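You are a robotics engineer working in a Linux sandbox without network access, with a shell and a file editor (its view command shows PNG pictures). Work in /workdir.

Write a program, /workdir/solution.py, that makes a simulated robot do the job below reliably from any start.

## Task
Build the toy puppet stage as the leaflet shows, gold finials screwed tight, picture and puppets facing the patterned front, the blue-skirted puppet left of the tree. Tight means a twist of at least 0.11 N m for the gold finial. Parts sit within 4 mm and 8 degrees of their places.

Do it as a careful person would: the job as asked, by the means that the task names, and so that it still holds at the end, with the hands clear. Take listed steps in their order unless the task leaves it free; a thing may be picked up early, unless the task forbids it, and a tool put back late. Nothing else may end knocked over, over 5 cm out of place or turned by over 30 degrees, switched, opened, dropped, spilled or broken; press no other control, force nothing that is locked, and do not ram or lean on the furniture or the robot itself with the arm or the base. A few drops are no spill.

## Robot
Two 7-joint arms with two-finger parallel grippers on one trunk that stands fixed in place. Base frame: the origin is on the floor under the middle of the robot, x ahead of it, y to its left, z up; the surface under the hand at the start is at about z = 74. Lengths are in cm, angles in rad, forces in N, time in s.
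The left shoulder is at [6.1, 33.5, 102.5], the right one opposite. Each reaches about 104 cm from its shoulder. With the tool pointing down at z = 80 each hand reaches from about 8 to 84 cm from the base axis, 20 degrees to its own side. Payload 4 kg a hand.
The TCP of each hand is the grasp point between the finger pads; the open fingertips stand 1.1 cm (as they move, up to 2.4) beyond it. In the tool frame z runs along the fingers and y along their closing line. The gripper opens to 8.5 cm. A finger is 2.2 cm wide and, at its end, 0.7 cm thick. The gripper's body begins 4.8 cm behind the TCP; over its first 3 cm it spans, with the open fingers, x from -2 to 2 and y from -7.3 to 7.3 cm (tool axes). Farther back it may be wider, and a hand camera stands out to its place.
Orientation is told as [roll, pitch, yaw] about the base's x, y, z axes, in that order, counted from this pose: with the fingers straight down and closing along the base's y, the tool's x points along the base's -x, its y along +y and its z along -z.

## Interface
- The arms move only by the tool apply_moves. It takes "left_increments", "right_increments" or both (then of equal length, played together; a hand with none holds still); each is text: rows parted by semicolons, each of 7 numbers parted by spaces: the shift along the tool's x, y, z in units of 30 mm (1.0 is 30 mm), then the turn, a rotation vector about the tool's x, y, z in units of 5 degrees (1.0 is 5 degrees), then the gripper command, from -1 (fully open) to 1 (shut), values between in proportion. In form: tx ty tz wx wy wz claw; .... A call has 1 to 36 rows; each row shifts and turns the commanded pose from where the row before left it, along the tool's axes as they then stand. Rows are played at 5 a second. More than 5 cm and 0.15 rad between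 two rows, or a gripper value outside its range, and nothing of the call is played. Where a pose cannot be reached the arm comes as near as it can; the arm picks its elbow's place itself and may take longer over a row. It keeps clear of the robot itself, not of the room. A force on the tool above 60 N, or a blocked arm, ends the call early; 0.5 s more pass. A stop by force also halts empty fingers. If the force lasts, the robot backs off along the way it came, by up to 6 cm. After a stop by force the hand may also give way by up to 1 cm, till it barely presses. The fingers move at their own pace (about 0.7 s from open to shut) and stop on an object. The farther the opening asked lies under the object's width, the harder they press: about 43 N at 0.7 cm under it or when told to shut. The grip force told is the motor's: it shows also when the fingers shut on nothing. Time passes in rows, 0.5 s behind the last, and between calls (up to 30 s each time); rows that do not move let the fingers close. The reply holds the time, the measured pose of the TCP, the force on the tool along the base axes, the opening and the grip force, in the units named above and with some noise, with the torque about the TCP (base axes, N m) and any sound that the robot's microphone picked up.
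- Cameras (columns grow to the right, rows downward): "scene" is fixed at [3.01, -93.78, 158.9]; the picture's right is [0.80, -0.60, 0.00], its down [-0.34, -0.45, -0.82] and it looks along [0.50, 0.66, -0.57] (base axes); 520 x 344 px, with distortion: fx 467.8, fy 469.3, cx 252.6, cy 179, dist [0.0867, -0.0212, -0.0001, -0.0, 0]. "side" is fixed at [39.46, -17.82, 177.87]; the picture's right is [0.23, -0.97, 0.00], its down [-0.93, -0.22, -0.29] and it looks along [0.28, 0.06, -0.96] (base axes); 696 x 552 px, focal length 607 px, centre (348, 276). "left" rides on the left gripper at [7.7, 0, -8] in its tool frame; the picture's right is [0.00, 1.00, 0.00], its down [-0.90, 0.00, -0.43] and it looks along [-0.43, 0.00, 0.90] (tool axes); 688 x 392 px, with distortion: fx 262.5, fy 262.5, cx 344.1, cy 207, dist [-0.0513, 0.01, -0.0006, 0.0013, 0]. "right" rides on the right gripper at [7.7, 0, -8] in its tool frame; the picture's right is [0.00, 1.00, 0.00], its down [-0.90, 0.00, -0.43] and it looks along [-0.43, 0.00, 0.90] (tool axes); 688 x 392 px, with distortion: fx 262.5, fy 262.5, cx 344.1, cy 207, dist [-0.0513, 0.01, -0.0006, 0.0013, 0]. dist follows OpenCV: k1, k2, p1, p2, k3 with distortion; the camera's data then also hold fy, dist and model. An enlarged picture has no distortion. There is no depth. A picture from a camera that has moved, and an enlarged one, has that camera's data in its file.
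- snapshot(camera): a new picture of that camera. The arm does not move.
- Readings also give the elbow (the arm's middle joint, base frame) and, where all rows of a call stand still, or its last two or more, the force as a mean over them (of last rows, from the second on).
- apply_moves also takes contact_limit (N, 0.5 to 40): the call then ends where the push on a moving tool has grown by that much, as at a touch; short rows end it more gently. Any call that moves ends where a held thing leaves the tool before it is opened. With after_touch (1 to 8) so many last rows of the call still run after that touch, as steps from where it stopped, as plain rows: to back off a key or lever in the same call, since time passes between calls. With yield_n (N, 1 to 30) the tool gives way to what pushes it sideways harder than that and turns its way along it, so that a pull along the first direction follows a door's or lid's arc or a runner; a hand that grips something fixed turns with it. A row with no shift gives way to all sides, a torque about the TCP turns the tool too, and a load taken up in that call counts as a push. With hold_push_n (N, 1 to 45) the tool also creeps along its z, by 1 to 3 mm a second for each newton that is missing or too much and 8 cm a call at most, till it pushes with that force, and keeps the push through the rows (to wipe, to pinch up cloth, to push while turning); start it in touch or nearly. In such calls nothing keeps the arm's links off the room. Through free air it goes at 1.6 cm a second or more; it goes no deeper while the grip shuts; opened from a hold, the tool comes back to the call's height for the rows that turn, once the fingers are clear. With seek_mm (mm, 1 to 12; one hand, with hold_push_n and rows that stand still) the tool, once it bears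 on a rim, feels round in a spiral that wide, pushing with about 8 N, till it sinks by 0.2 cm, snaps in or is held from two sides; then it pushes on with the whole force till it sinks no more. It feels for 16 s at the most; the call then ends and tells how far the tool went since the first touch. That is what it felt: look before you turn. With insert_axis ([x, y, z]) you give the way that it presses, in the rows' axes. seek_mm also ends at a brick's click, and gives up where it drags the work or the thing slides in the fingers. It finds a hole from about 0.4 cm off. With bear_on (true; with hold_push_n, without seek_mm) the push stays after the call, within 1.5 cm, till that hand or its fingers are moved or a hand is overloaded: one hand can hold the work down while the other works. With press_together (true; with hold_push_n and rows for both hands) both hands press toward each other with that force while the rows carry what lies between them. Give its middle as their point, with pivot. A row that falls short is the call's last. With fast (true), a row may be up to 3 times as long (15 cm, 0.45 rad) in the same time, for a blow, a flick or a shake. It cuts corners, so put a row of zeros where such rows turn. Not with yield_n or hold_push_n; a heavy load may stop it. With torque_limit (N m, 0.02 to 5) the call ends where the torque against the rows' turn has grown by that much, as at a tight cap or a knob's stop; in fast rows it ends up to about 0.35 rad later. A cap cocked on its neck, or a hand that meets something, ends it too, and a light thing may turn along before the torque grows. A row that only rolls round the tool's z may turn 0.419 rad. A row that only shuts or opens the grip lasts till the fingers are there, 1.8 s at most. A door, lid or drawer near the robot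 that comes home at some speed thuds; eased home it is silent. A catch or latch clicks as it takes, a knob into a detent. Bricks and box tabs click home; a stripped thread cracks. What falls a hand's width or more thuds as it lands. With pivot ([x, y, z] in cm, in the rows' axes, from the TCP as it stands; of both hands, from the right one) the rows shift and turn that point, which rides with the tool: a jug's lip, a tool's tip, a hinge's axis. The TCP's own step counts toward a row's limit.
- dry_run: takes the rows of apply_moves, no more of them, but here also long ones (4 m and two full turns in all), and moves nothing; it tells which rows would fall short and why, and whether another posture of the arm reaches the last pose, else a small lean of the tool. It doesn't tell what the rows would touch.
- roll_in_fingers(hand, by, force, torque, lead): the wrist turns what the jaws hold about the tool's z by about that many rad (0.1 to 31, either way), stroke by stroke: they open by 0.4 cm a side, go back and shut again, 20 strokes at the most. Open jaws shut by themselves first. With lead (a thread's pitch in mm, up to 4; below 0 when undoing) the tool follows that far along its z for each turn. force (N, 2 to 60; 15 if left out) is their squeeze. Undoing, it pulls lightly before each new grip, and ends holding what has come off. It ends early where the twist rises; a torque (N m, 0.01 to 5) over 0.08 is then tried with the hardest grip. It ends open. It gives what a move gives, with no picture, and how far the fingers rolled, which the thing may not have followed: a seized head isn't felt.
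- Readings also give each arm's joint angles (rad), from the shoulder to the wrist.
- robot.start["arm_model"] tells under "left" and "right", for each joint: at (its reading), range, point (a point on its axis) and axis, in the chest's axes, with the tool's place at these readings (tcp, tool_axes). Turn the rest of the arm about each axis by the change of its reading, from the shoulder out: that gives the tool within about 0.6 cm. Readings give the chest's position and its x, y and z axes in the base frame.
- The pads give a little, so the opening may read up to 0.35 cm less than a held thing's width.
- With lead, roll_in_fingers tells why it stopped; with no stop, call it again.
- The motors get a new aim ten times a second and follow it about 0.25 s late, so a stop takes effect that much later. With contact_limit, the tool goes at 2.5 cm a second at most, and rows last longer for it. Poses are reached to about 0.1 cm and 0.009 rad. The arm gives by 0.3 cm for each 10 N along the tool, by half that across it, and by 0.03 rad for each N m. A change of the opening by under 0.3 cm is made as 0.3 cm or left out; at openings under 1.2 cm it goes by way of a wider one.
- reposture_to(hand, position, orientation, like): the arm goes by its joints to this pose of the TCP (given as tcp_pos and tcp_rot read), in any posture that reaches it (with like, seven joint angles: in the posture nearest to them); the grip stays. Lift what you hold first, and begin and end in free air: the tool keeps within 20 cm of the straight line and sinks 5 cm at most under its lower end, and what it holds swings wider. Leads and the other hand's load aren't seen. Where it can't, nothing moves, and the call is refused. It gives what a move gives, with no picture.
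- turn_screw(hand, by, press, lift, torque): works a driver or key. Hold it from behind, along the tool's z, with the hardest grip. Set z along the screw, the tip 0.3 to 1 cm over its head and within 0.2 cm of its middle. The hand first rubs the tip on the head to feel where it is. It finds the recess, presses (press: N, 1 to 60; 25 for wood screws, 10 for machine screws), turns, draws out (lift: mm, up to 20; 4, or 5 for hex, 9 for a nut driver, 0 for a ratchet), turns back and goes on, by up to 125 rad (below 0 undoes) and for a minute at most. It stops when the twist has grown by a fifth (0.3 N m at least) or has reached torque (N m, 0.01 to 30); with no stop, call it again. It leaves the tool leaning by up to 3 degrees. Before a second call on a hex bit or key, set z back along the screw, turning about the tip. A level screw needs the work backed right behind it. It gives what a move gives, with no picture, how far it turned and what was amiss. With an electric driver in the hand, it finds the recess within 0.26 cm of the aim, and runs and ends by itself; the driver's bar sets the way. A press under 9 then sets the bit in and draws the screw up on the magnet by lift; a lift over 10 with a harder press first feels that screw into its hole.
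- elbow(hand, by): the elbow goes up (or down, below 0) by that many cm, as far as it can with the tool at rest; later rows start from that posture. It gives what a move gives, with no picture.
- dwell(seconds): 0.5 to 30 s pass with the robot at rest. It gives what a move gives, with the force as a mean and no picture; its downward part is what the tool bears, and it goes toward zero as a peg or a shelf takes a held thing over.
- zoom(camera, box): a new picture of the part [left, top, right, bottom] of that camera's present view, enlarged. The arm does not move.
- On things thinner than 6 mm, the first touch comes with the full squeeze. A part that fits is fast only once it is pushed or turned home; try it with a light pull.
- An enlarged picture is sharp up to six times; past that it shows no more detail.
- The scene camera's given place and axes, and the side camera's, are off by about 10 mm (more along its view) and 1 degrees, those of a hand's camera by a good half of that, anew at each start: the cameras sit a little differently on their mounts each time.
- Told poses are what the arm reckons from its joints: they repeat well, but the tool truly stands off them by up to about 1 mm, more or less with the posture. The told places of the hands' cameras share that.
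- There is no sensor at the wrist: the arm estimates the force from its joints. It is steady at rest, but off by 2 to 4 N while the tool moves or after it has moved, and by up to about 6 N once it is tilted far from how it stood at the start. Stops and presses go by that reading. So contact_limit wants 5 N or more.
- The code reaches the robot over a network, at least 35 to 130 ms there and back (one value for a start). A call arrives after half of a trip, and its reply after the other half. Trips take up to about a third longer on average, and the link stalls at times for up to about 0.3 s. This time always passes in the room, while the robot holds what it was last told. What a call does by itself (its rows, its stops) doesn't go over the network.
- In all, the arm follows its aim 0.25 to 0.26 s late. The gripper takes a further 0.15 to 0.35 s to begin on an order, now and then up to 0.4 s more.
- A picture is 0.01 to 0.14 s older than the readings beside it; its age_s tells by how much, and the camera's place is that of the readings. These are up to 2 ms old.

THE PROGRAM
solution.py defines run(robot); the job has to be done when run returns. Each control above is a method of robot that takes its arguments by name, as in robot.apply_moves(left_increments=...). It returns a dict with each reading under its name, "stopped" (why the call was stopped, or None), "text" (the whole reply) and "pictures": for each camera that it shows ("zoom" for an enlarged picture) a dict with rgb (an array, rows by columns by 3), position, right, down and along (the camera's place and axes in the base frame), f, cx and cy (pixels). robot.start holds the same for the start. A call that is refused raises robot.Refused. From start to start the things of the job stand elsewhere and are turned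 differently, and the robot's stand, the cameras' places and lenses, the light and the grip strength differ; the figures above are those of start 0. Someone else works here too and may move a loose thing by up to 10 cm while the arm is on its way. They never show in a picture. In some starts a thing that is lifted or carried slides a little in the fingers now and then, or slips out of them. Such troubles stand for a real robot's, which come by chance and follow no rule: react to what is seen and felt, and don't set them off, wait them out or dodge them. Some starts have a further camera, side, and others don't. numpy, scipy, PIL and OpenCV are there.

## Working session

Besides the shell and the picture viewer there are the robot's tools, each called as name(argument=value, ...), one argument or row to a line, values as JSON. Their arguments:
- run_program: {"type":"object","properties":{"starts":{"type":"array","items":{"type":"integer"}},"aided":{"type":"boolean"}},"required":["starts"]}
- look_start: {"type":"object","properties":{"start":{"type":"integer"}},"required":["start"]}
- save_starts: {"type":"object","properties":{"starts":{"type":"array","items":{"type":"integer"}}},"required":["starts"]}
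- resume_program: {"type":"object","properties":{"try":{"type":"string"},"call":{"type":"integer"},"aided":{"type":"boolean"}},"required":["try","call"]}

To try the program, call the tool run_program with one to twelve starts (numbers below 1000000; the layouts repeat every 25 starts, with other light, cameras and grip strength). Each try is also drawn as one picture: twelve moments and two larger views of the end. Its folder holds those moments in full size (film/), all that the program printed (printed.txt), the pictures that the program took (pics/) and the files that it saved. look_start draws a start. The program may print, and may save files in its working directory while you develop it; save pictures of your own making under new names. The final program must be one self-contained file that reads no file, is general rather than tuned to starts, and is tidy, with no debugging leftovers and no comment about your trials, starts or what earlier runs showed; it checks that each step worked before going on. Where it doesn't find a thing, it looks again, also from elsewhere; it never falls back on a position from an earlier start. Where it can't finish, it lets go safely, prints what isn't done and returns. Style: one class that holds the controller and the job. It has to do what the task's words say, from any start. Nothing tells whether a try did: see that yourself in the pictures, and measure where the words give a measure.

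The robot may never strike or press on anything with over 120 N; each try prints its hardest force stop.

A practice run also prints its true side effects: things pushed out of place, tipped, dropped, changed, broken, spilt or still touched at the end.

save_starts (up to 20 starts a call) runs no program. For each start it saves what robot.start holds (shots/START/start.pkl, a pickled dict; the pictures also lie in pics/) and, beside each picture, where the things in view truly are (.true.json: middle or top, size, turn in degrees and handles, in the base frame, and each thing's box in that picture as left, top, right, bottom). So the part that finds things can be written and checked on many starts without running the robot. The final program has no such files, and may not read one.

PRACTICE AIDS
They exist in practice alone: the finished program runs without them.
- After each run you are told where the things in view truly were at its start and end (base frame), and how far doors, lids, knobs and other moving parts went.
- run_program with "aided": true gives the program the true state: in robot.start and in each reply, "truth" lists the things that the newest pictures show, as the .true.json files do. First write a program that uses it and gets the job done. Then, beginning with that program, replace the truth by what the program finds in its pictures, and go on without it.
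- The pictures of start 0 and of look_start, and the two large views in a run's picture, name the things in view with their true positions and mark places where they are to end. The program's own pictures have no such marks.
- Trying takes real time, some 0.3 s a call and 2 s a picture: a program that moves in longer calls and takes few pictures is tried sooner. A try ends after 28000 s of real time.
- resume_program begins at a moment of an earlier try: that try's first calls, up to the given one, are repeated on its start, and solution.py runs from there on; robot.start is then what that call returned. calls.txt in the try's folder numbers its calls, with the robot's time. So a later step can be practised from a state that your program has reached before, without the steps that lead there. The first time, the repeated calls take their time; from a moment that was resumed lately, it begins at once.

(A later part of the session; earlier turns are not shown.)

```bash
cd /workdir/work; sed -n 580,870p src/f_job.py
```

```text
    def lift_of(self, part):
        """How far a part has to rise to come clear of the others."""
        rises = np.arange(1.5, 20, 0.5)
        skin = np.insert(place(part.pose, part.form.skin), 3, 0, axis=1)
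        gaps = clearance(skin + rises[:, None, None] * (0, 0, 1, 0), self.known(part))
        return rises[np.argmax(gaps > 0.9)] * Z

    def approach(self, hand, tool, depth):
        """The poses before a grip: where the hand looks first, and just short of the part."""
        arm = self.arms[hand]
        *farther, near = (leant_back(arm, tool @ pose(-(depth + more) * Z)) for more in (6, 3, 1))
        return next((far for far in farther if len(postures(arm, far))), near), near

    def stance_cost(self, hand, part, grip, stance):
        """What it costs to grip a part that stands at the first of a stance's poses and to take it
        through the others; infinite where the arm cannot, or the open hand has no room."""
        arm, tools = self.arms[hand], np.array(stance.frames) @ grip.pose
        far, near = self.approach(hand, tools[0], grip.depth)
        joints = [easiest(arm, tool) for tool in (near, tools[0], tools[-1])]
        if any(posture is None for posture in joints):
            return np.inf
        opened, shut = hand_balls(grip.width + 2 * min(grip.gap, stance.gap)), hand_balls(grip.width)
        others = self.known(part) + self.room
        path = carried(opened, [far, *line(far, near, 3), *line(near, tools[0], 1)])
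        if clearance(path, [Record(form=part.form, pose=stance.frames[0])]).min() < 0.3:
            return np.inf
        room = min(clearance(path, others).min(), clearance(carried(shut, tools), others).min(),
                   clearance(link_balls(arm, joints[0]), others) - 2)
        if room < 0.15:
            return np.inf
        repeats = np.dot((1, 5), apart(part.tried, tools[0])) < 2
        return strain(arm, np.array(joints)).max() + 3 * max(1 - room, 0) + 3 * repeats.sum()

    def ranked(self, hand, grip, stances):
        """The stances that are within an arm's reach with a grip, by the least that they cost."""
        arm, found = self.arms[hand], []
        for stance in stances:
            spans = norm(wrist_of(arm, np.array(stance.frames) @ grip.pose), axis=1)
            if 27 < spans.min() and spans.max() < arm.reach:
                found.append((stance.cost + 0.8 * max(spans.max() - arm.reach + 3, 0), stance))
        return sorted(found, key=lambda entry: entry[0])

    def cheapest(self, hand, part, grip, stances):
        """The cost of the best of some stances for a grip, and that stance."""
        best, choice = np.inf, None
        for cost, stance in self.ranked(hand, grip, stances):
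            if cost < best - 0.3:
                cost += self.stance_cost(hand, part, grip, stance)
                best, choice = (cost, stance) if cost < best else (best, choice)
        return best, choice

    def pick_stances(self, part):
        """The turns in which a part can be taken as standing, each with its lift."""
        lift, twins = self.lift_of(part), part.use.twins
        picks = [(0.0, part.pose @ pose(rotation=turn(k * 2 * np.pi / twins * Z)))
                 for k in range(twins)]
        if twins == 2 and not part.fallen:
            picks = [(3.0 * (frame[0, 0] < 0), frame) for _, frame in picks]
        if part.kind == "backdrop" and part.base:
            picks.append((6.0, part.pose @ pose(rotation=turn(-0.05 * Y))))
        return [Record(cost=cost, gap=WIDE_GAP, frames=[frame, shifted(frame, lift)])
                for cost, frame in picks]

    def place_stances(self, part):
        """The turns in which a part can go in, each seated, just above that and hovering."""
        use, stances = part.use, []
        for spin in np.arange(use.twins if use.twins > 2 else 1) * 2 * np.pi / use.twins:
            entry = self.entry(part, spin)
            frames = [shifted(entry, rise * Z) for rise in (use.short - use.depth, 0.8)]
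            stances.append(Record(cost=0.0, gap=SMALL_GAP, spin=spin,
                                  frames=[*frames, self.hover(part, spin)]))
        return stances

    def placing_grips(self, hand, part):
        """The grips in which a hand can place a part, each with its cost; the cheapest first."""
        places = self.place_stances(part)
        return sorted(((grip.cost + self.cheapest(hand, part, grip, places)[0], grip)
                       for grip in part.use.grips), key=lambda option: option[0])

    def choose_grip(self, part, anyhow):
        """The hand and grip that suit both where a part lies and where it goes, or None.
        To get it `anyhow`, it may also be one from which the other hand can take the part over."""
        picks, places = self.pick_stances(part), self.place_stances(part)
        grips = part.use.grips + [narrowed(grip) for grip in part.use.grips]
        if anyhow:
            takers = {hand: self.placing_grips(OTHER[hand], part) for hand in HANDS}
            for pick in picks[:2 if part.use.twins == 2 else 1]:
                grips += spare_pinches(part, pick.frames[0], self.known(part) + self.room)
        options = []
        for hand, grip in itertools.product(HANDS, grips):
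            ranks = self.ranked(hand, grip, picks), self.ranked(hand, grip, places)
            if ranks[0] and (ranks[1] or anyhow):
                least = grip.cost + sum(rank[0][0] for rank in ranks if rank)
                options.append((least, hand, grip))
        best, plan = np.inf, None
        for least, hand, grip in sorted(options, key=lambda option: option[0]):
            if least > best - 0.3:
                break
            cost, pick = self.cheapest(hand, part, grip, picks)
            if grip.cost + cost < best:
                onward = self.cheapest(hand, part, grip, places)[0]
                passing = anyhow and onward > AWKWARD
                if passing:
                    onward = AWKWARD + takeover(grip.pose, grip.width, takers[hand])[0]
                if grip.cost + cost + onward < best:
                    best = grip.cost + cost + onward
                    plan = Record(hand=hand, grip=grip, passing=passing,
                                  stance=inv(part.pose) @ pick.frames[0])
        return plan

    def spot(self, hand, part):
        """Measures a part before the hand that is about to take it."""
        base, before, giver = self.parts[part.base or part.name], part.pose, self.holding(part)
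        middle, corners = place(before, part.form.middle), self.corners(part)
        views = [self.photo(hand, np.vstack([corners + 3 * side for side in (X, -X, Y, -Y)]))]
        if giver:
            views.append(self.photo(giver, corners))
            self.follow_slide(giver, part, views)
            freedoms = self.held_freedoms(giver, part, 1)
        elif part.base:
            views.append(self.photo(hand, self.corners(base)))
            freedoms = [(self.group(base), base.pose, SLIDING), ([part], before, STANDING)]
        else:
            part.pose = before if part.fallen else self.guesses(part, [before], views, 3)[0].pose
            freedoms = [([part], pose(middle), SLIDING)]
        fit(freedoms, views, self.known(), (1.0, 0.4, 0.15))
        if part.base not in (None, "floor") and part.fit < 0.5:
            leans = [trial(part, part.pose @ pose(rotation=turn(lean * Y)), (part.pose, TIPPING),
                           views, self.known(), (0.6, 0.3, 0.15)) for lean in (0, -0.06, 0.06)]
            vars(part).update(vars(max(leans, key=lambda guess: guess.score)))
        if giver:
            part.in_hand = inv(self.tool(giver)) @ part.pose
        elif part.use.twins > 2:
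            part.pose = facing_as(part.pose, before)
        if borne_out(self.group(base)) < 0.35 or borne_out([part]) < 0.25:
            self.forget(base)
            raise RuntimeError(f"the {part.name} is not where it was")
        if norm(place(part.pose, part.form.middle) - middle) > 1.5:
            raise RuntimeError(f"the {part.name} was moved")

    def reach_for(self, hand, part, grip, stance, then=()):
        """Brings the open fingers round a part, looking twice on the way."""
        def goal():
            return part.pose @ stance @ grip.pose

        self.jaws[hand], offered = grip.width + 2 * grip.gap, bool(self.holding(part))
        far, near = self.approach(hand, goal(), grip.depth + 3 * offered)
        self.travel(hand, [(0, far)], [*line(far, near), *line(near, goal()), *then], not offered)
        self.spot(hand, part)
        self.slide(hand, self.approach(hand, goal(), grip.depth)[1], 1.2)
        self.spot(hand, part)
        self.slide(hand, self.approach(hand, goal(), grip.depth)[1])
        if not self.feel(hand, goal(), 0.5):
            raise RuntimeError(f"the fingers met something on the way to the {part.name}")
        self.settle(hand, goal(), goal()[:3, 3], 0.06)
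        if np.dot(apart(self.tool(hand), goal()), (1, 5)) > 0.7:
            raise RuntimeError(f"the {hand} hand falls short of the {part.name}")
        return goal()

    def grasp(self, hand, part, grip, stance):
        """Closes a hand on a part."""
        goal = self.reach_for(hand, part, grip, stance)
        offset = inv(self.tool(hand)) @ goal
        self.set_jaws(hand, 0)
        if abs(self.state[hand + "_opening"] - grip.width) > 0.4:
            self.set_jaws(hand, grip.width + 2 * grip.gap)
            raise RuntimeError(f"the fingers did not close on the {part.name}")
        part.in_hand = nudge(np.r_[offset[:3, 3] * (1, 0, 1), turn_of(offset) * Y]) @ inv(grip.pose)
        self.held, part.grip = {hand: part, OTHER[hand]: None}, grip

    def pick(self, part):
        """Takes a part and lifts it clear. Gives the hand that holds it."""
        plan = self.choose_grip(part, part.fallen) or self.choose_grip(part, True)
        if plan is None:
            raise RuntimeError(f"no grip suits the {part.name}")
        lift, part.passing = self.lift_of(part), plan.passing
        part.tried = np.vstack([part.tried, [part.pose @ plan.stance @ plan.grip.pose]])
        self.grasp(plan.hand, part, plan.grip, plan.stance)
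        if part.base:
            board = self.parts[part.base]
            socket = board.packings[0][part.name]
            board.packings = [packing for packing in board.packings if packing.pop(part.name) is socket]
        part.base, part.haunts = None, [part.pose, self.parts["floor"].pose @ part.seat]
        self.slide(plan.hand, within_reach(self.arms[plan.hand], shifted(self.tool(plan.hand), lift)))
        return plan.hand

    # ------------------------------------------------------------------------- handing over

    def meeting_cost(self, hand, tool, part):
        """What it costs a hand to come straight up to a pose in free air; infinite if it cannot."""
        arm, path = self.arms[hand], line(tool, tool @ pose(-13 * Z))
        wrists = wrist_of(arm, np.array([tool, path[-1]]))
        spans = norm(wrists, axis=1)
        if spans.min() < 32 or spans.max() > arm.reach - 3 or wrists[:, 0].min() < 8:
            return np.inf
        joints = easiest(arm, path[-1])
        trail = None if joints is None else follow(arm, joints, [*path[::-1], tool])
        balls = carried(hand_balls(WIDEST)[::3], [tool, path[-1]])
        if trail is None or clearance(balls, self.known(part) + self.room).min() < 3:
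            return np.inf
        return strain(arm, trail).max()

    def meetings(self, giver, part, grip):
        """Poses of a hand in which the other can take a part from it, with what each costs."""
        goals = []
        for rotation in Rotation.from_quat(self.dice.normal(size=(1500, 4))).as_matrix():
            frame = pose(self.dice.uniform(*MEETING_SPACE), rotation) @ pose(-part.form.middle)
            tools = {giver: frame @ inv(part.in_hand), OTHER[giver]: frame @ grip.pose}
            if tools["left"][1, 2] < tools["right"][1, 2] - 0.6:
                cost = sum(self.meeting_cost(hand, tool, part) for hand, tool in tools.items())
                if cost < np.inf:
                    goals.append((3 * cost, tools[giver]))
        return goals

    def hand_over(self, giver, part):
        """Passes a part to the other hand, in a grip that suits its place. Gives that hand."""
        taker, first = OTHER[giver], part.grip
        grip = takeover(inv(part.in_hand), first.width, self.placing_grips(taker, part))[1]
        if grip is None:
            raise RuntimeError(f"the {taker} hand has no room to take the {part.name} over")
        self.park(taker)
        self.travel(giver, self.meetings(giver, part, grip))
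        self.grasp(taker, part, grip, np.eye(4))
        part.passing = False
        self.release(giver, first)
        return taker

    # ------------------------------------------------------------------------------ placing

    def junctions(self, part):
        """For each tip, two rings of six marks round it and one round its mouth."""
        ring = lathe([(0.7, 0)], count=6)
        return [np.vstack([tip + ring + 0.3 * Z, tip + ring + 1.6 * Z, mouth + ring])
                for tip, mouth in zip(place(part.pose, part.use.tips), self.mouths(part))]

    def junction_photos(self, hand, part):
        eye, views = self.camera(hand)[:3, 3], []
        balls = np.vstack([self.robot_balls(side) for side in HANDS])
        lens = Record(pose=self.camera(hand), cover=np.full((392, 688), np.inf),
                      **vars(self.lenses[hand]))
        for k, marks in enumerate(self.junctions(part)):
            if (norm(eye - marks[0]) < 62 and pixels(lens, marks)[2].all()
                    and self.visible(eye, marks, balls) > 0.3):
                views.append(self.photo(hand, np.vstack([marks, marks[-6:] - 1.5 * Z])))
                views[-1].junction, views[-1].sight = k, unit(eye - marks.mean(0))
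        return views

    def sightings(self, hand, part, tip):
        """Pictures of a whole part, and close ones of where it goes in.

        If a tip is given, the other hand moves until that tip was seen from two sides.
        """
        observer, corners = OTHER[hand], self.corners(part)
        corners = np.vstack([corners + 1.5 * Z, corners - 3 * Z])
        wholes, details = [self.photo(hand, corners)], self.junction_photos(hand, part)
        for moves_left in (0,) if tip is None else (3, 2, 1, 0):
            more = self.junction_photos(observer, part)
            if more or tip is None:
                wholes.append(self.photo(observer, corners))
            details += more
            sights = [view.sight for view in details if view.junction == tip]
            if (not moves_left or len(wholes) > 1 and doubt(sights) < CROSSED
                    or not self.watch(observer, self.junctions(part)[tip], sights, len(wholes) == 1)):
                break
        return wholes, details

    def stage_freedoms(self, part, afresh):
        """How the stage may have shifted, and within it the parts that take another."""
        floor = self.parts["floor"]
        group = [item for item in (self.tidy(floor) if afresh else self.group(floor))
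                 if item is not part]
        freedoms = [(group, floor.pose, np.multiply(RESTING, 3 if afresh else 1))]
        for support in group:
            if support.name in part.supports and support is not floor:
                riders = [item for item in group
                          if len(part.supports) == 1 and support.name in item.supports]
                freedoms.append(([support, *riders], support.pose, SWAYING))
        return freedoms

    def held_freedoms(self, hand, part, share):
        """How a held part may have shifted between the pads, and rolled if it is round."""
        return [([part], self.tool(hand) @ pose(Z), np.multiply(PINCHED, share)),
                *(([part], part.pose @ axle, np.multiply(ROLLING, share)) for axle in part.use.axles)]

    def follow_slide(self, hand, part, views):
        """Finds a held part anew if it has slid or swung between the pads."""
        tool, parts = self.tool(hand), self.known()
        pad, closing = tool @ pose(Z), tool[:3, 1]
        best = trial(part, part.pose, (pad, PINCHED), views, parts, (0.6, 0.3))
        for swing, shift in ((0.3, 2.4), (1.0, 3.6)):
            frames = [about(pad[:3, 3], angle * closing) @ part.pose for angle in spaced(swing, 0.1)]
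```

```bash
cd /workdir/work; cat src/e_plan.py; cat devrun.py droptest.py full_wrapper.py
```

```text
# ------------------------------------------------------------------------------- handling

WIDE_GAP, SMALL_GAP, LEAST_GAP = 1.2, 0.7, 0.45  # beside each open finger


def pinch(kind, tip, along, across, width, gap, cost):
    """A grip with the fingertips at a point of a part."""
    rotation = np.c_[np.cross(across, along), across, along]
    depth = 30 - cast(SHAPES[kind], tip - 30 * along, along[None])[0][0]
    return Record(pose=pose(tip - fingertip(width) * along, rotation), depth=np.clip(depth, 3, 8),
                  width=width, gap=gap, cost=cost)


def pinches(kind, closings, width, points, tilts, bites, lowest=-np.inf, best=0):
    """Ways to pinch a standing part, tilted from upright about the closing line.

    The fingertips reach a bite beyond a point, but no lower than `lowest`. The first closing
    line, point and bite and the tilt `best` are liked most.
    """
    grips = []
    for (c, closing), (p, point), (b, bite), tilt, side in itertools.product(
            enumerate(closings), enumerate(np.array(points, float)), enumerate(bites),
            sorted({*tilts, *np.negative(tilts)}), SIDES):
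        angle = np.radians(tilt)
        along = turn(angle * closing) @ unit(closing[2] * closing - Z)
        if abs(tilt) < 80:
            bite = min(bite, (point[2] - lowest - 1.1 * abs(np.sin(angle))) / np.cos(angle))
        grips.append(pinch(kind, point + bite * along, along, side * closing, width, WIDE_GAP,
                           abs(abs(tilt) - best) / 15 + c + 0.4 * p + 0.5 * b))
    return grips


def narrowed(grip):
    """A grip with the fingers barely open, for want of room."""
    return Record(**{**vars(grip), "gap": LEAST_GAP, "cost": grip.cost + 4})


def spare_pinches(part, frame, others):
    """Ways to pinch a part from above however it lies, each as deep as the things round it allow."""
    down, bites, grips = -frame[2, :3], np.arange(1.5, -0.25, -0.1), []
    for k, (closing, width, point) in enumerate(FALLEN[part.kind].handles):
        closing = unit(np.cross(down, Z + 0.001 * X)) if closing is None else closing
        if abs(closing @ down) > 0.9:
            continue
        straight = unit(down - closing * (closing @ down))
        for tilt, side in itertools.product(np.radians(spaced(70, 10)), SIDES):
            along = turn(tilt * closing) @ straight
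            tool = pinch(part.kind, point, along, side * closing, width, 0, 0).pose
            tools = copies(tool, bites[:, None] * along)
            apt = clearance(carried(hand_balls(width + 0.5), tools),
                            [Record(form=part.form, pose=np.eye(4))]) > 0
            for gap, cost in ((SMALL_GAP, 2), (LEAST_GAP, 4)):
                balls = np.vstack([hand_balls(width + more) for more in (0, 2 * gap)])
                free = apt & (clearance(carried(balls, frame @ tools), others) > 0.16)
                if free.any():
                    bite = bites[free.argmax()]
                    grips.append(pinch(part.kind, point + bite * along, along, side * closing, width,
                                       gap, cost + 0.3 * k + tilt ** 2 + 2 * max(0.8 - bite, 0)))
                    break
    return grips


def takeover(held_at, width, options):
    """The best of some (cost, grip) options that a hand at a pose on the part leaves room for."""
    def swept(tool, width, gap):
        balls = np.vstack([hand_balls(width + more) for more in (0, 2 * gap)])
        return carried(balls, [tool @ pose(-back * Z) for back in (0, 1.5, 3, 6)])

    giving, best = swept(held_at, width, SMALL_GAP), (np.inf, None)
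    for cost, grip in options:
        if cost < best[0] - 0.3 and held_at[:3, 2] @ grip.pose[:3, 2] < 0.5:
            taking = swept(grip.pose, grip.width, grip.gap)
            room = min(*ball_gap(taking, giving[0]), *ball_gap(giving, taking[0]))
            if room > 0.5 and cost + max(2.5 - room, 0) < best[0]:
                best = cost + max(2.5 - room, 0), grip
    return best


def handling(tips, depth, grips, twins=1, hover=(0, 0, 3), short=0.0, inset=0.0, axles=()):
    """How a kind of part goes in.

    Its tips sink by `depth` into their mouths, or stop `short` of that; each is aimed an `inset`
    toward the other. It looks the same in `twins` turns about z. It is first measured at `hover`
    from where the tips meet the mouths. Between the pads it may roll about the z of its `axles`.
    """
    tips = np.array(tips, float)
    return Record(tips=tips, mouths=tips + depth * Z - inset * np.sign(tips) * Y, depth=depth,
                  grips=grips, twins=twins, hover=np.array(hover, float), short=short, axles=axles)


def both_ends(y, z):
    return [(0, y, z), (0, -y, z)]


def puppet_handling(kind):
    return handling([(0, 0, -1.77)], 1.77, pinches(
        kind, [Y], 1.85, [(0, 0, 6.7)], (0, 15, 30, 45), [1.4], 5.15), axles=[np.eye(4)])


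OFF_THE_ARCH = turn(-0.14 * Y) @ X  # a closing line that leans the knuckles clear of the gable
HANDLING = {
    "post": handling([(0, 0, -1.7)], 1.7, pinches(
        "post", [Y, X], 2.0, [(0, 0, 9.5), (0, 0, 7), (0, 0, 12)], range(45, 136, 15), [1.8],
        best=45)),
    "backdrop": handling(both_ends(11.8, 0), 15, pinches(
        "backdrop", [X], 0.5, [(0, y, 14.8) for y in (0, 2, -2, 4, -4, 6, -6, 8, -8, 10, -10)],
        range(0, 61, 10), [3.8, 5, 6.2]), hover=(-3.5, 0, 1), inset=0.13),
    "gable": handling(both_ends(STUD_AT[1], 0), 2.8, pinches(
        "gable", [X], 1.3, [(0, 0, 3.7)], (0, 10, 20, 30, 40), [2, 0.7], 1.85), twins=2),
    "finial": handling([(0, 0, 0)], 1.2, pinches(
        "finial", [Y], 2.5, [(0, 0, 1.4)], (0, 15, 30, 40, 50), [1], 0.3), twins=12, short=0.5),
    "trestle": handling([(0, 0, -1.7)], 1.7, pinches(
        "trestle", [Y], 1.4, [(0, 0, 2.3)], (0, 15, 30, 45), [2], 0.6), twins=2),
    "trunk": handling(both_ends(TRESTLE_AT[1], -1.35), 2.25, pinches(
        "trunk", [OFF_THE_ARCH, X], 3.3, [(0, 0, 0), *both_ends(3, 0)], (0, 15, 30), [1.2], -0.85),
        twins=2, hover=(-2, 0, 2), inset=0.06, axles=[pose(rotation=turn(np.pi / 2 * X))]),
    "tree": handling([(0, 0, -1.77)], 1.77, pinches(
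        "tree", [X], 0.6, [(0, 0, 5.5)], (0, 15, 30, 45), [1.8])),
    "blue puppet": puppet_handling("blue puppet"), "red puppet": puppet_handling("red puppet"),
}


def toppled(tilt, axis=Y, rolls=1, about_axis=Z):
    return [turn(np.radians(tilt) * axis) @ turn(k * 2 * np.pi / rolls * about_axis)
            for k in range(rolls)]


def fallen(rests, *handles):
    """The turns in which a fallen part may rest, and its handles: closing line, width and points.
    A round part has no closing line of its own."""
    return Record(rests=rests, handles=[(closing, width, np.array(point, float))
                                        for closing, width, points in handles for point in points])


def heights(*levels):
    return [level * Z for level in levels]


FALLEN_PUPPET = fallen(toppled(93, rolls=8), (None, 1.85, heights(6.7)), (None, 2.55, heights(1.1)))
FALLEN = {
    "post": fallen(toppled(90, rolls=4), *((closing, 2.0, heights(7.5, 10, 5, 12.5, 2.5))
                                           for closing in (X, Y))),
    "backdrop": fallen(toppled(0) + [rest for tilt in (30, 50, 90) for rest in toppled(tilt, rolls=2)],
                       (X, 0.5, [*both_ends(10, 7.4), *both_ends(10, 12.8), *both_ends(10, 2)])),
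    "gable": fallen(toppled(0) + toppled(92), (Z, 1.6, both_ends(10.3, 0.8) + both_ends(12, 0.8))),
    "finial": fallen(toppled(0) + toppled(90) + toppled(128), (None, 2.5, heights(0.9))),
    "trestle": fallen(toppled(90, X) + toppled(90) + toppled(180), (X, 4.4, heights(1.6)),
                      (Y, 1.4, heights(1.2))),
    "trunk": fallen(toppled(0, rolls=8, about_axis=Y), *(
        (turn(roll * Y) @ X, width, [0 * Y, *both_ends(3.5, 0), *both_ends(7, 0)])
        for roll, width in ((0, 3.3), (0.7, 3.3), (-0.7, 3.3), (np.pi / 2, 2.8)))),
    "tree": fallen(toppled(90), (Y, 5.6, heights(2.9)), (X, 0.6, [*both_ends(1.5, 3), 6.5 * Z])),
    "blue puppet": FALLEN_PUPPET, "red puppet": FALLEN_PUPPET,
}

# The leaflet's steps: name, kind, place and turn on the floor, and what each tip goes into.
HALF_TURN = turn(np.pi * Z)
POSTS, TRESTLES = ("left post", "right post"), ("left trestle", "right trestle")
FINIALS = ("left finial", "right finial")
STEPS = [
    ("right post", "post", pose((POST_AT[0], -POST_AT[1], 0)), ["floor"]),
    ("left post", "post", pose((*POST_AT, 0), HALF_TURN), ["floor"]),
    ("backdrop", "backdrop", pose((POST_AT[0], 0, 0)), POSTS),
    ("gable", "gable", pose((POST_AT[0], 0, 15)), POSTS),
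    ("right finial", "finial", pose((STUD_AT[0], -STUD_AT[1], 16.6)), ["right post"]),
    ("left finial", "finial", pose((*STUD_AT, 16.6)), ["left post"]),
    ("right trestle", "trestle", pose((TRESTLE_AT[0], -TRESTLE_AT[1], 0)), ["floor"]),
    ("left trestle", "trestle", pose((*TRESTLE_AT, 0)), ["floor"]),
    ("trunk", "trunk", pose((TRESTLE_AT[0], 0, 3.3)), TRESTLES),
    ("tree", "tree", pose((TRESTLE_AT[0], 0, 4.7)), ["trunk"]),
    ("blue puppet", "blue puppet", pose((TRESTLE_AT[0], FIGURE_STEP, 4.7)), ["trunk"]),
    ("red puppet", "red puppet", pose((TRESTLE_AT[0], -FIGURE_STEP, 4.7)), ["trunk"]),
]

# Where parts stand in their holders. The three figures may take their sockets in any order.
FIGURES = ("tree", "red puppet", "blue puppet")
FIGURE_SOCKETS = [pose((-4.75, y, 0)) for y in (9, 0.5, -8)]
PACKINGS = {
    "floor": [{}],
    "post holder": [{"right post": pose((5.5, -5, 0)), "left post": pose((5.5, 5, 0), HALF_TURN),
                     "right trestle": pose((-4.5, -5, 0)), "left trestle": pose((-4.5, 5, 0))}],
    "figure holder": [{"backdrop": pose((5.95, 0, -1.8)), **dict(zip(order, FIGURE_SOCKETS))}
                      for order in itertools.permutations(FIGURES)],
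}

# Room that the hands keep out of, from the floor's foot: the wall, and the cabinet with its fan.
ROOM = [block((36, 60), 150, (0, 150)), block((-17, 45), (61, 110), (0, 18)),
        block((-5, 36), (62, 110), (18, 65))]
TABLE = block((-26, 60), 150, (-10, 0))

# How far things may be from where they are thought to be: along and about a frame's axes.
SLIDING = (0.5, 0.5, 0.03, 0.001, 0.001, 0.06)
RESTING = (0.06, 0.06, 0.02, 0.001, 0.001, 0.003)
STANDING = (0.04, 0.04, 0.02, 0.003, 0.003, 0.01)
SWAYING = (0.03, 0.03, 0.02, 0.012, 0.012, 0.01)
TIPPING = (0.1, 0.1, 0.02, 0.03, 0.03, 0.02)
CENTRING = (0.3, 0.3, 0.01, 0.001, 0.001, 0.001)
LOOSE = (0.3, 0.3, 0.3, 0.04, 0.04, 0.06)
LYING = (0.5, 0.5, 0.15, 0.02, 0.02, 0.3)
LEANING = (0.5, 0.5, 0.5, 0.15, 0.15, 0.15)
ROLLING = (0.001, 0.001, 0.001, 0.001, 0.001, 0.12)
PINCHED = (0.4, 0.15, 0.4, 0.005, 0.08, 0.005)

AWKWARD = 9  # the cost of a grip that is better handed over
LEVELS = np.array([0, 1.2, 2.3])  # on the table, against a board and on it
TOUCH = 6  # N
CROSSED = 2.2  # the doubt that is left by two good lines of sight
LEAD = 1.0  # of a long part's first tip over its second
STROKE_STEP, SHORT_STROKE = 0.14, 3  # rad, steps
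LIGHT, FIRM = 0.4, 0.75  # squeezes; the light one slips round a finial at about 0.15 N m
ATTEMPTS = 5
MEETING_SPACE = (42, -12, 102), (57, 12, 112)
LOOKOUTS = [(0, 0, 0), (6, 10, 0), (6, -12, 0), (-4, 0, -8)]
TRIAL_OFFSETS = np.array([0 * X, 0 * X, X, -X, Y, -Y, *(1.4 * grid(SIDES, SIDES, [0]))]) * 0.07
"""development wrapper: logs, overlays, truth comparison, checkpoints"""
import os
os.environ['OMP_NUM_THREADS']=os.environ['OPENBLAS_NUM_THREADS']='1'
import sys,time,pickle,traceback,functools
import stage
from off import *
cv2.setNumThreads(1)
LOG=open('log.txt','w'); B=None; OVERLAY=True; _fit=stage.fit
def rel(T):
    f=B.parts['floor'].pose; T=T if f is None else inv(f)@T
    return '%s %s'%(T[:3,3].round(2),np.degrees(turn_of(T)).round(1))
def vs_truth(p):
    if not B.truth or p.pose is None: return ''
    c=place(p.pose,p.form.middle); best=None
    for t in B.truth:
        if KIND.get(t['name'],[0])[0]==p.kind:
            d=c-np.array(t['centre'])
            if best is None or norm(d)<norm(best[0]): best=d,t
    if not best: return ' (no truth)'
    d,t=best; return ' err %s yaw %.0f tilt %.0f/%s'%(d.round(2),(np.degrees(heading(p.pose))-t['yaw']-90+90)%180-90,np.degrees(np.arccos(min(1,p.pose[2,2]))),t['tilt'])
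def fit(freedoms,views,parts,*a,**k):
    if traceback.extract_stack()[-2].name=='trial': return _fit(freedoms,views,parts,*a,**k)
    before={p.name:p.pose.copy() for g,_,_ in freedoms for p in g}; who=traceback.extract_stack()[-2].name; heads=[]
    rec=dict(who=who,views=[v.n for v in views],freedoms=[([p.name for p in g],f.copy(),np.array(sp)) for g,f,sp in freedoms],poses={p.name:p.pose.copy() for p in parts},kinds={p.name:p.kind for p in parts},args=a[:1],truth=B.truth,tools={h:B.tool(h) for h in HANDS})
    r=_fit(freedoms,views,parts,*a,**k)
    rec['after']={p.name:p.pose.copy() for p in parts}; pickle.dump(rec,open('views/f%03d_%s.pkl'%(B.n,who),'wb'))
    for g,_,_ in freedoms:
        p=g[0] if len(g)==1 else next((q for q in g if q.base is None),g[0])
        if p not in heads: heads.append(p)
    for p in heads:
        m=p.form.middle; B.say('fit/%s %s: fit %.2f seen %.0f moved %s %s%s'%(who,p.name,p.fit,p.seen,(place(p.pose,m)-place(before[p.name],m)).round(2),np.degrees(turn_of(p.pose@inv(before[p.name]))).round(1),vs_truth(p)))
    if OVERLAY:
        ims=[]
        for v in views:
            v.rgb=np.uint8(np.clip(v.image*B.grey[v.hand],0,255)); ims.append(draw(v,[p for p in parts if in_view(p,v)],parts)); del v.rgb
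        H=max(i.shape[0] for i in ims); W=max(i.shape[1] for i in ims); ims=[np.pad(i,((0,H-i.shape[0]),(0,W-i.shape[1]),(0,0))) for i in ims]; cols=2 if len(ims)<5 else 3
        while len(ims)%cols and len(ims)>1: ims.append(ims[0]*0)
        cv2.imwrite('o%03d_%s_%s.jpg'%(B.n,who,heads[0].name.replace(' ','_')),np.vstack([np.hstack(ims[i:i+cols]) for i in range(0,len(ims),cols)]),[1,85])
    return r
stage.fit=fit
_trial=stage.trial
def trial(part,frame,*a):
    g=_trial(part,frame,*a); who=traceback.extract_stack()[-2].name
    if who=='examine': B.trials.append(g)
    elif who!='guesses':
        m=part.form.middle; B.say('trial/%s %s %.2f fit %.2f at %s %s'%(who,part.name,g.score,g.fit,(place(g.pose,m)-place(part.pose,m)).round(2),np.degrees(turn_of(g.pose@inv(part.pose))).round(0)))
    return g
stage.trial=trial
class Stop(BaseException): pass
class Dev(StageBuilder):
    n=0; truth=None; depth=0; STOP=None; VERB=True
    def say(s,*a): print('%3d %6.1f %s'%(s.n,s.state['time'],' '*s.depth),*a,flush=True,file=LOG)
    def call(s,control,**k):
        s.n+=1
        try: return super().call(control,**k)
        finally:
            r=s.state
            if r.get('truth'): s.truth=r['truth']['things'] if isinstance(r['truth'],dict) else r['truth']
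            if r.get('truth') and control=='zoom':
                kinds=[p.kind for p in s.held.values() if p]; vars(s).setdefault('places',{}); first=s.n<50
                for t in s.truth:
                    old=s.places.setdefault(t['name'],[])
                    if KIND.get(t['name'],[0])[0] not in kinds and all(norm(np.subtract(t['centre'],c))>.45 for c in old):
                        old.append(t['centre'])
                        if not first: s.say('TRUTH',t['name'],t['centre'],t.get('yaw'),t.get('tilt'))
            extra=[l for l in r['text'].split('\n') if l and not l.startswith(('left','right','chest','time','truth','picture')) and 'picture' not in l]
            if control!='zoom' and (r['stopped'] or extra): s.say('  >',control,(r['stopped'] or '').split(';')[0].replace('the force on the tool changed by as much as was asked','touch'),extra if not r['stopped'] else [e for e in extra if r['stopped'] not in e],*[(h,r[h+'_ft_force']) for h in HANDS if h+'_increments' in k])
    def photo(s,hand,*a):
        v=super().photo(hand,*a); v.n=s.n; os.makedirs('views',exist_ok=True)
        pickle.dump(dict(hand=hand,pose=v.pose,f=v.f,cx=v.cx,cy=v.cy,cover=np.float16(v.cover[2::5,2::5]),grey=s.grey[hand],jpg=cv2.imencode('.jpg',np.uint8(np.clip(v.image*s.grey[hand]+.5,0,255)),[1,97,7,0x111111])[1]),open('views/%03d.pkl'%s.n,'wb')); return v
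    def drive(s,hand,route):
        p=s.held[hand]; drops=vars(s).setdefault('drops',{})
        if not p or p.name not in drops: return super().drive(hand,route)
        k=drops.pop(p.name); poses=route.poses[:k+5]; steps=[inv(a)@b for a,b in zip([s.tool(hand),*poses],poses)]; op=1-2*(p.grip.width+1)/WIDEST
        rows=[' '.join('%.5f'%v for v in(*T[:3,3]/3,*np.degrees(turn_of(T))/5,op if k<=i<k+3 else 1)) for i,T in enumerate(steps)]+['0 0 0 0 0 0 1']*3
        s.say('DROP',p.name,'at row',k); s.call('apply_moves',**{hand+'_increments':';'.join(rows)}); s.say('still held'); return False
    def save(s,tag):
        d={k:v for k,v in vars(s).items() if k not in('robot','missing')}; d['state']={k:v for k,v in s.state.items() if k!='pictures'}
        pickle.dump(d,open('c%03d_%s.pkl'%(s.n,tag.replace(' ','_')),'wb'))
def traced(name,after=None,save=False):
    f=getattr(StageBuilder,name,None)
    if f is None: return
    def g(s,*a,**k):
        tag=' '.join(x if isinstance(x,str) else x.name for x in a if isinstance(x,str) or hasattr(x,'name'))
        if save:
            s.save(name+'_'+tag)
            if s.STOP==name+' '+tag: raise Stop()
        if not after: s.say(name,tag)
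        s.depth+=1
        try: r=f(s,*a,**k)
        finally: s.depth-=1
        if after: s.say(name,tag,after(s,r,*a))
        return r
    setattr(Dev,name,g)
def tips(s,r,hand,part,*a):
    F=s.parts['floor'].pose[:3,:3]; return 'tips-mouths %s part %s force %s'%(((place(part.pose,part.use.tips)-s.mouths(part))@F).round(2).tolist(),rel(part.pose),s.state[hand+'_ft_force'])
for n in('install','screw','recover','inspect'): traced(n,save=True)
for n in('enter','lower','release','park','unwind','find','pick','withdraw','retreat','search','forget','rummage','hand_over','close_views'): traced(n)
traced('measure',tips)
traced('choose_grip',lambda s,r,p,*a:r and '%s passing %s gap %.2f cost %.1f at %s z %s x %s'%(r.hand,r.passing,r.grip.gap,r.grip.cost,r.grip.pose[:3,3].round(1),r.grip.pose[:3,2].round(2),r.grip.pose[:3,0].round(1)))
traced('set_jaws',lambda s,r,h,o:'%.2f -> %.2f %s'%(o,s.state[h+'_opening'],s.state[h+'_ft_force']))
traced('watch',lambda s,r,h,spots,*a:(lambda d:'%s az %.0f el %.0f d %.0f'%(r,np.degrees(np.arctan2(d[1],d[0])),np.degrees(np.arcsin(d[2]/norm(d))),norm(d)))(s.camera(h)[:3,3]-spots.mean(0)))
traced('stroke',lambda s,r,h,p,sq,tools:'sq %.2f angle %.0f force %s'%(sq,np.degrees((len(tools)-1)*STROKE_STEP),s.state[h+'_ft_force']))
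def flute_note(s,r,h,p):
    old=vars(s).get('ripple'); s.ripple=r; t=[t for t in s.truth or [] if t['name']=='gold finial' and norm(np.subtract(t['centre'],p.pose[:3,3]))<3]
    return 'turned %.0f'%np.degrees(p.turned-THREAD)+('' if old is None else ' phase %.1f coh %.2f'%(np.degrees(np.angle(np.vdot(old,r)))/FLUTES,abs(np.vdot(old,r))/norm(old)/norm(r)))+''.join(' TRUE z %.1f yaw %s'%(u['centre'][2],u['yaw']) for u in t)
traced('flutes',flute_note)
def note(*a):
    e=sys.exc_info()[1]
    if e is not None: B.say('TROUBLE',e,'<'.join(f.name for f in traceback.extract_tb(e.__traceback__)[::-1] if f.name!='g'))
    else: B.say('PRINT',*a)
    print(B.n,*a)
stage.print=note
traced('choose_stroke',lambda s,r,p,*a:'%s n %d z %s'%(r[0],len(r[2]),r[1].pose[:3,2].round(2)))
traced('guesses',lambda s,r,p,*a:' | '.join('%.2f %.2f (%.1f %.1f %.0f)'%(g.score,g.fit,*g.pose[:2,3],np.degrees(heading(g.pose))) for g in r))
traced('check',lambda s,r,h,p,*a:'sunk %s'%s.sunk(p).round(2)+'off %s'%(lambda D:(D[:3,3].round(2),np.degrees(turn_of(D)).round(1)))(inv(s.parts['floor'].pose@p.seat)@p.pose).__repr__())
_ex=StageBuilder.examine
def examine(s,part,frame):
    s.trials=[]; n0=s.n; s.save('examine_'+part.name); s.depth+=1
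    try: _ex(s,part,frame)
    finally: s.depth-=1
    G=sorted(s.trials,key=lambda g:-(g.fit-.45)*g.seen); D=[]; s.trials=[]
    for x in G:
        if all(apart(x.pose,y.pose)[1]>.5 if part.kind!='finial' else x.pose[:3,2]@y.pose[:3,2]<.9 for y in D): D.append(x)
    s.say('examine',part.name,'views %d-%d'%(n0+1,s.n),'n',len(G),'FOUND' if part.pose is not None else 'no',vs_truth(part),' | '.join('%.1f %.2f %.2f t%.0f'%((x.fit-.45)*x.seen,x.fit,x.score,np.degrees(np.arccos(np.clip(x.pose[2,2],-1,1)))) for x in D[:3]))
    pickle.dump(dict(frame=frame,views=s.last_views,pose=part.pose,truth=s.truth,best=G[0].pose),open('views/e%03d.pkl'%n0,'wb'))
Dev.examine=examine
_cv=Dev.close_views
def close_views(s,*a):
    V=_cv(s,*a); s.last_views=[v.n for v in V]; return V
Dev.close_views=close_views
traced('choose_takeover',None) if False else None
def start(robot,checkpoint=None,stop=None,cls=Dev):
    global B
    if checkpoint:
        import glob
        B=cls.__new__(cls); vars(B).update(pickle.load(open(glob.glob('/workdir/runs/'+checkpoint+'*')[0],'rb'))); B.robot=robot; B.state=robot.start; B.depth=0; B.dice=np.random.default_rng(0)
        for p in B.parts.values(): p.form=SHAPES[p.kind]; p.use=HANDLING.get(p.kind)
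    else: B=cls(robot)
    B.STOP=stop; return B
def guarded(f,*a):
    t=time.time()
    try: f(*a)
    except Stop: B.say('stop')
    except Exception as e: traceback.print_exc(file=LOG); print(B.n,repr(e))
    import resource
    B.say('end: cpu %.0f s, real %.0f s, mem %d MB'%(time.process_time(),time.time()-t,resource.getrusage(0).ru_maxrss/1024))
from devrun import *
def droptest(robot,checkpoint,name,row,stop=None):
    b=start(robot,checkpoint=checkpoint,stop=stop); b.drops={name:row}; p=b.parts[name]
    def go():
        ok=b.persist(b.install,p); b.say('RESULT',ok); print('RESULT',ok)
    guarded(go)
def ticket(tag):
    for k in range(99):
        try: os.makedirs('/tmp/tickets/%s/%d'%(tag,k)); return k
        except FileExistsError: pass
class NoScrew(Dev):
    def screw(s,part): pass
import devrun; devrun.NoScrew=NoScrew
def scenario(robot,tag,plans):
    k=ticket(tag); names,drops=plans[k%len(plans)]; b=start(robot,cls=NoScrew); rng=np.random.default_rng(k+len(tag)*100)
    if norm(np.subtract(robot.start['pictures']['left']['position'],(35.66,15.61,116.42)))<.05: drops=[]
    b.drops={n:int(rng.integers(2,14)) for n in drops}; b.say('SCENARIO',k,b.drops)
    def go():
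        if not b.persist(b.survey): return
        for n in names:
            p=b.parts[n]; need=list(p.supports)+(['gable'] if p.kind=='finial' else [])
            if all(q=='floor' or b.parts[q].done for q in need):
                ok=b.persist(b.install,p); b.say('RESULT',n,ok); print('RESULT',n,ok)
                if not ok:
                    for h in HANDS: b.persist(b.withdraw,h)
                    p.kind0=p.pose
                    if p.pose is None: b.missing=lambda old=b.missing,p=p:[q for q in old() if q is not p]
    guarded(go)
ALL=[n for n,*_ in STEPS]; EARLY=ALL[:6]; LATE=ALL[:4]+ALL[6:]
import sys; sys.path.insert(0,'/workdir/work')
from devrun import *
def run(robot):
    b=start(robot)
    guarded(b.build)
```

```bash
cd /workdir/work; cat src/c_seeing.py | sed -n 215,385p; cat mk.sh; cat rum.py | head -50
```

```text
    for part in parts:
        near = norm(np.cross(rays, place(part.pose, part.form.middle) - eye), axis=1)
        near = near < part.form.radius
        if near.any():
            depth, _ = cast(part.form, place(inv(part.pose), eye), rays[near] @ part.pose[:3, :3])
            hidden[near] |= depth < reach[near] - margin
    return hidden


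def doubt(sights):
    """How unsure a point's place over the table is, when it is seen along some lines."""
    sights = np.reshape(sights, (-1, 3))
    known = np.diag([0.02, 0.02, 0.1]) + len(sights) * np.eye(3) - sights.T @ sights
    return np.sqrt(np.trace(inv(known)[:2, :2]))


def outline(part, view, parts):
    """Visible points of a part's outline, with the outward normal and inner colour of each."""
    form, eye = part.form, place(inv(part.pose), view.pose[:3, 3])
    facing = form.sides[..., :3] @ eye + form.sides[..., 3] > 0
    edges = np.flatnonzero(facing[:, 0] != facing[:, 1])
    start, span = form.ends[edges, 0], form.ends[edges, 1] - form.ends[edges, 0]
    spacing = max(0.1, 5 * norm(eye - form.middle) / view.f)
    counts = np.ceil(norm(span, axis=1) / spacing).astype(int)
    of = np.repeat(np.arange(len(edges)), counts)
    share = (np.arange(len(of)) - (np.cumsum(counts) - counts)[of] + 0.5) / counts[of]
    points, owner = start[of] + share[:, None] * span[of], form.owner[edges][of]
    length = norm(np.cross(span[of], unit(points - eye)), axis=1) / counts[of]
    normal = unit(np.cross(span[of], points - eye))
    normal *= np.sign((normal * form.sides[edges, :, :3].sum(1)[of]).sum(1))[:, None]
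    rounded = np.abs(normal) * form.rounding[owner]
    points -= normal * (rounded.sum(1) - norm(rounded, axis=1))[:, None]
    normal[form.hole[owner]] *= -1
    keep = np.flatnonzero(pixels(view, place(part.pose, points))[2] & (length > 0.02))
    keep = keep[~blocked(view.pose[:3, 3], place(part.pose, points[keep]), parts)]
    (depth, beside), (inner_depth, inner) = (
        cast(form, eye, unit(points[keep] + offset * normal[keep] - eye)) for offset in (0.07, -0.12))
    colour, hole = form.colour[owner[keep]], form.hole[owner[keep]] | form.hole[beside]
    seam = np.isfinite(depth) & ((form.colour[beside] == colour) & ~hole | form.vague[beside])
    keep = keep[~seam & np.isfinite(inner_depth) & (form.colour[inner] == colour) & ~form.vague[inner]]
    return Record(points=place(part.pose, points[keep]), length=length[keep],
                  normal=normal[keep] @ part.pose[:3, :3].T, colour=form.colour[owner[keep]])


def find_edges(view, edge, reach):
    """Adds to each outline point the offsets and strengths of the three best edges near it."""
    column, row, depth = project(view, edge.points)
    normal = edge.normal @ view.pose[:3, :2]
    scale = view.f / (depth * norm(normal, axis=1))
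    step = max(0.6, reach * np.median(scale) / 16)
    normal, offsets = unit(normal), spaced(20, 1) * step
    image = cv2.GaussianBlur(view.image, (0, 0), max(0.7, 0.6 * step))
    profile = 0
    for aside in (-2, 0, 2):
        at = [centre[:, None] + normal[:, k, None] * offsets + sign * aside * normal[:, 1 - k, None]
              for k, centre, sign in ((0, column, 1), (1, row, -1))]
        profile = profile + cv2.remap(image, *np.float32(at), cv2.INTER_LINEAR,
                                      borderMode=cv2.BORDER_REPLICATE) / 3
    slope = norm(profile[:, 2:] - profile[:, :-2], axis=2) / (profile[:, 1:-1].mean(2) + 0.3)
    like = likeness(tones(profile), edge.colour[:, None])
    before, peak, after = slope[:, 1:-3], slope[:, 2:-2], slope[:, 3:-1]
    strength = np.tanh(peak / 0.25) * (0.1 + like[:, :-6]) * (1 - 0.6 * like[:, 6:])
    strength *= (peak > before) & (peak >= after)
    where = offsets[3:-3] + step * (after - before) / (2 * (2 * peak - before - after) + 1e-9)
    best = np.argsort(-strength, axis=1)[:, :3]
    edge.strength = np.take_along_axis(strength, best, 1)
    edge.offset = np.take_along_axis(where, best, 1) / scale[:, None] * (edge.strength > 0)
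    edge.noise = np.hypot(0.02, 0.7 / scale)


def leverage(frame, edge):
    """How outline points move along their normals with a small motion of a frame."""
    arms = np.cross(edge.points - frame[:3, 3], edge.normal)
    return np.c_[edge.normal @ frame[:3, :3], arms @ frame[:3, :3]]


def nudge(step):
    return pose(step[:3], turn(step[3:]))


def in_view(part, view):
    column, row, depth = project(view, place(part.pose, part.form.middle))
    height, width = view.cover.shape
    margin = 1.5 * part.form.radius * view.f / max(depth - part.form.radius, 1)
    return -margin < column < width + margin and -margin < row < height + margin


def fit(freedoms, views, parts, reaches=(0.45, 0.18), mounts=None):
    """Moves parts so that their outlines lie on the pictures' edges.

    `freedoms` holds (group, frame, spreads): how far a group of parts may move together along
    and about the frame's axes. Each picture may be a little off by itself; with `mounts`, the
    cameras' places on the hands are fitted too. A part's `fit` tells how much of its visible
    outline was found, and its `seen` how long that outline is.
    """
    groups, frames, spreads = (list(column) for column in zip(*freedoms))
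    member = {part.name: [any(other is part for other in group) for group in groups]
              for part in parts}
    moving = [part for part in parts if any(member[part.name])]
    spreads += [(0.08,) * 3 + (0.0015,) * 3] * len(views)
    spreads += [(0.7,) * 3 + (0.015,) * 3] * (2 if mounts else 0)
    stiffness = np.ravel(spreads) ** -2.0
    moved = np.zeros(len(stiffness))
    for part in moving:
        part.fit = part.seen = 0.0
    for reach in reaches:
        edges = []
        for (v, view), (p, part) in itertools.product(enumerate(views), enumerate(moving)):
            edge = outline(part, view, parts) if in_view(part, view) else None
            if edge and len(edge.points):
                find_edges(view, edge, reach)
                slopes = np.zeros((len(edge.points), len(spreads), 6))
                for g in np.flatnonzero(member[part.name]):
                    slopes[:, g] = leverage(frames[g], edge)
                slopes[:, len(groups) + v] = -leverage(view.pose, edge)
                if mounts:
                    slopes[:, HANDS.index(view.hand) - 2] = slopes[:, len(groups) + v]
                worth = edge.length * 2 / (1 + edge.length.sum() / 8)
                edges.append((slopes.reshape(len(slopes), -1), edge.offset, edge.strength,
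                              edge.noise, edge.length, worth, np.full(len(slopes), p)))
        if not edges:
            return
        slopes, offset, strength, noise, length, worth, owner = map(np.concatenate, zip(*edges))
        step = np.zeros(len(stiffness))
        for blur in np.r_[reach * 0.6 * 0.72 ** np.arange(8), 0, 0]:
            width = np.hypot(blur, 1.5 * noise)[:, None]
            odds = strength * np.exp(-0.5 * ((offset - (slopes @ step)[:, None]) / width) ** 2)
            found = odds.sum(1) / (odds.sum(1) + 0.1)
            target = (odds * offset).sum(1) / (odds.sum(1) + 1e-12)
            weighted = slopes.T * (found * worth / (noise ** 2 + (blur / 3) ** 2))
            step = np.linalg.solve(weighted @ slopes + np.diag(stiffness),
                                   weighted @ target - stiffness * moved)
        moved += step
        steps = step.reshape(-1, 6)
        for g, group in enumerate(groups):
            change = frames[g] @ nudge(steps[g]) @ inv(frames[g])
            frames[g] = change @ frames[g]
            for part in group:
                part.pose = change @ part.pose
        for p, part in enumerate(moving):
            part.seen = length[owner == p].sum()
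            part.fit = (found * length)[owner == p].sum() / (part.seen + 1)
        for v, view in enumerate(views):
            shared = steps[HANDS.index(view.hand) - 2] if mounts else 0
            view.pose = view.pose @ nudge(steps[len(groups) + v] + shared)
        for k, hand in enumerate(HANDS if mounts else ()):
            mounts[hand] = mounts[hand] @ nudge(steps[k - 2])


def fluting(view, finial):
    """The ripple of light and shade round a finial's cone. Its phase turns with the flutes."""
    angles, radii = grid(np.arange(120) * np.pi / 60, np.linspace(0.4, 1.1, 12)).T
    cone = np.c_[radii * np.cos(angles), radii * np.sin(angles), 3.03 - 1.275 * radii]
    row, column, _ = pixels(view, finial.pose[:3, 3] + cone)
    shade = np.log(view.image[row, column].sum(1) + 0.1).reshape(120, -1)
    return np.fft.fft(shade, axis=0)[FLUTES - 2:FLUTES + 3]


def borne_out(parts):
    """The share of some fitted parts' outlines that was found; middling if little was in view."""
    return (sum(part.fit * part.seen for part in parts) + 1.5) / (sum(part.seen for part in parts) + 3)


def trial(part, frame, spreads, views, parts, reaches):
    """A copy of a part, fitted from a guessed pose and given a score by outline and colours."""
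    guess = Record(**{**vars(part), "pose": frame})
    others = [item for item in parts if item is not part]
    fit([([guess], *spreads)], [Record(**vars(view)) for view in views], others + [guess], reaches)
    looks = [template(part.form, guess.pose, view) for view in views]
    guess.score = guess.fit + agreement(views, looks, guess.pose[None])[0]
    return guess
#!/bin/sh
cd /workdir/work; python - <<'PY'
import glob
open('stage.py','w').write('\n\n'.join(open(f).read().strip('\n')+'\n' for f in sorted(glob.glob('src/*.py'))).replace('\n\n\n    # ----','\n\n    # ----'))
PY
"""offline cases of rummage: first look after each drop"""
from t import *
import re,stage
NAME={v[0]:k for k,v in KIND.items()}
def cases(runs,first=True):
    for d in sorted(sum([glob.glob('/workdir/runs/%s_start*'%r) for r in runs],[])):
        run=d.split('/')[-1]; lines=open(d+'/log.txt').read().split('\n'); drop=None
        for i,l in enumerate(lines):
            m=re.match(r'\s*(\d+) .*TROUBLE the (.*?) slipped',l)
            if m: drop=m.group(2); start=i; lost=int(m.group(1))
            m=re.match(r'\s*(\d+) .*rummage (.*)',l)
            if m and m.group(2)==drop:
                n=int(m.group(1)); c=run+'/c%03d_examine_%s'%(n,drop.replace(' ','_'))
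                if glob.glob('/workdir/runs/'+c+'*') and os.path.exists(d+'/views/%03d.pkl'%(n-1)):
                    kind=next(k for nm,k,*_ in STEPS if nm==drop); truth=None
                    for q in lines[start:]:
                        t=re.match(r'\s*(\d+) .*TRUTH %s (\[.*?\]) (\S+) (\S+)'%NAME[kind],q)
                        if t: truth=Record(n=int(t.group(1)),centre=np.array(eval(t.group(2))),yaw=eval(t.group(3)),tilt=eval(t.group(4))); break
                    yield Record(lost=lost,run=run,n=n,c=c,name=drop,truth=truth)
                if first: drop=None
def load(k):
    B=builder(k.c)
    for p in B.parts.values(): vars(p).setdefault('tried',np.empty((0,4,4))); vars(p).setdefault('last',np.zeros(3))
    A=builder(k.run+'/c%03d_recover'%k.lost); p=A.parts[k.name]; hand=min(HANDS,key=lambda h:A.state[h+'_opening'])
    B.parts[k.name].last=place(A.tool(hand)@p.in_hand,p.form.middle); B.parts[k.name].lastpose=A.tool(hand)@p.in_hand
    return B,B.parts[k.name],[loadview(k.run,j) for j in (k.n-1,k.n)]
if __name__=='__main__':
    for k in cases(sys.argv[1].split(',')):
        if len(sys.argv)>2 and not any(w in k.name for w in sys.argv[2].split(',')): continue
        B,p,V=load(k); out=[]; t=time.process_time()
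        def ex(part,frame,*a):
            m=place(frame,part.form.middle); out.append('%s%.1f t%.0f'%('*' if k.truth and norm(m-k.truth.centre)<3 else ' ',norm(m-k.truth.centre) if k.truth else -1,np.degrees(np.arccos(np.clip(frame[2,2],-1,1)))))
        B.examine=ex; B.rummage(p,V)
        print(k.run,k.n,'%-13s'%k.name,k.truth and (k.truth.n,k.truth.centre.tolist(),k.truth.tilt),' | '.join(out),'%.0fs'%(time.process_time()-t),flush=True)
        if not out or out[0][0]!='*': print('      ',' | '.join('%.1f t%.0f %.2f/%.2f%s'%(norm(m-k.truth.centre),np.degrees(np.arccos(np.clip(g.pose[2,2],-1,1))),g.score,g.fit,'' if B.vacant(g) else ' X') for m,g in B.dbg[:9]))
```

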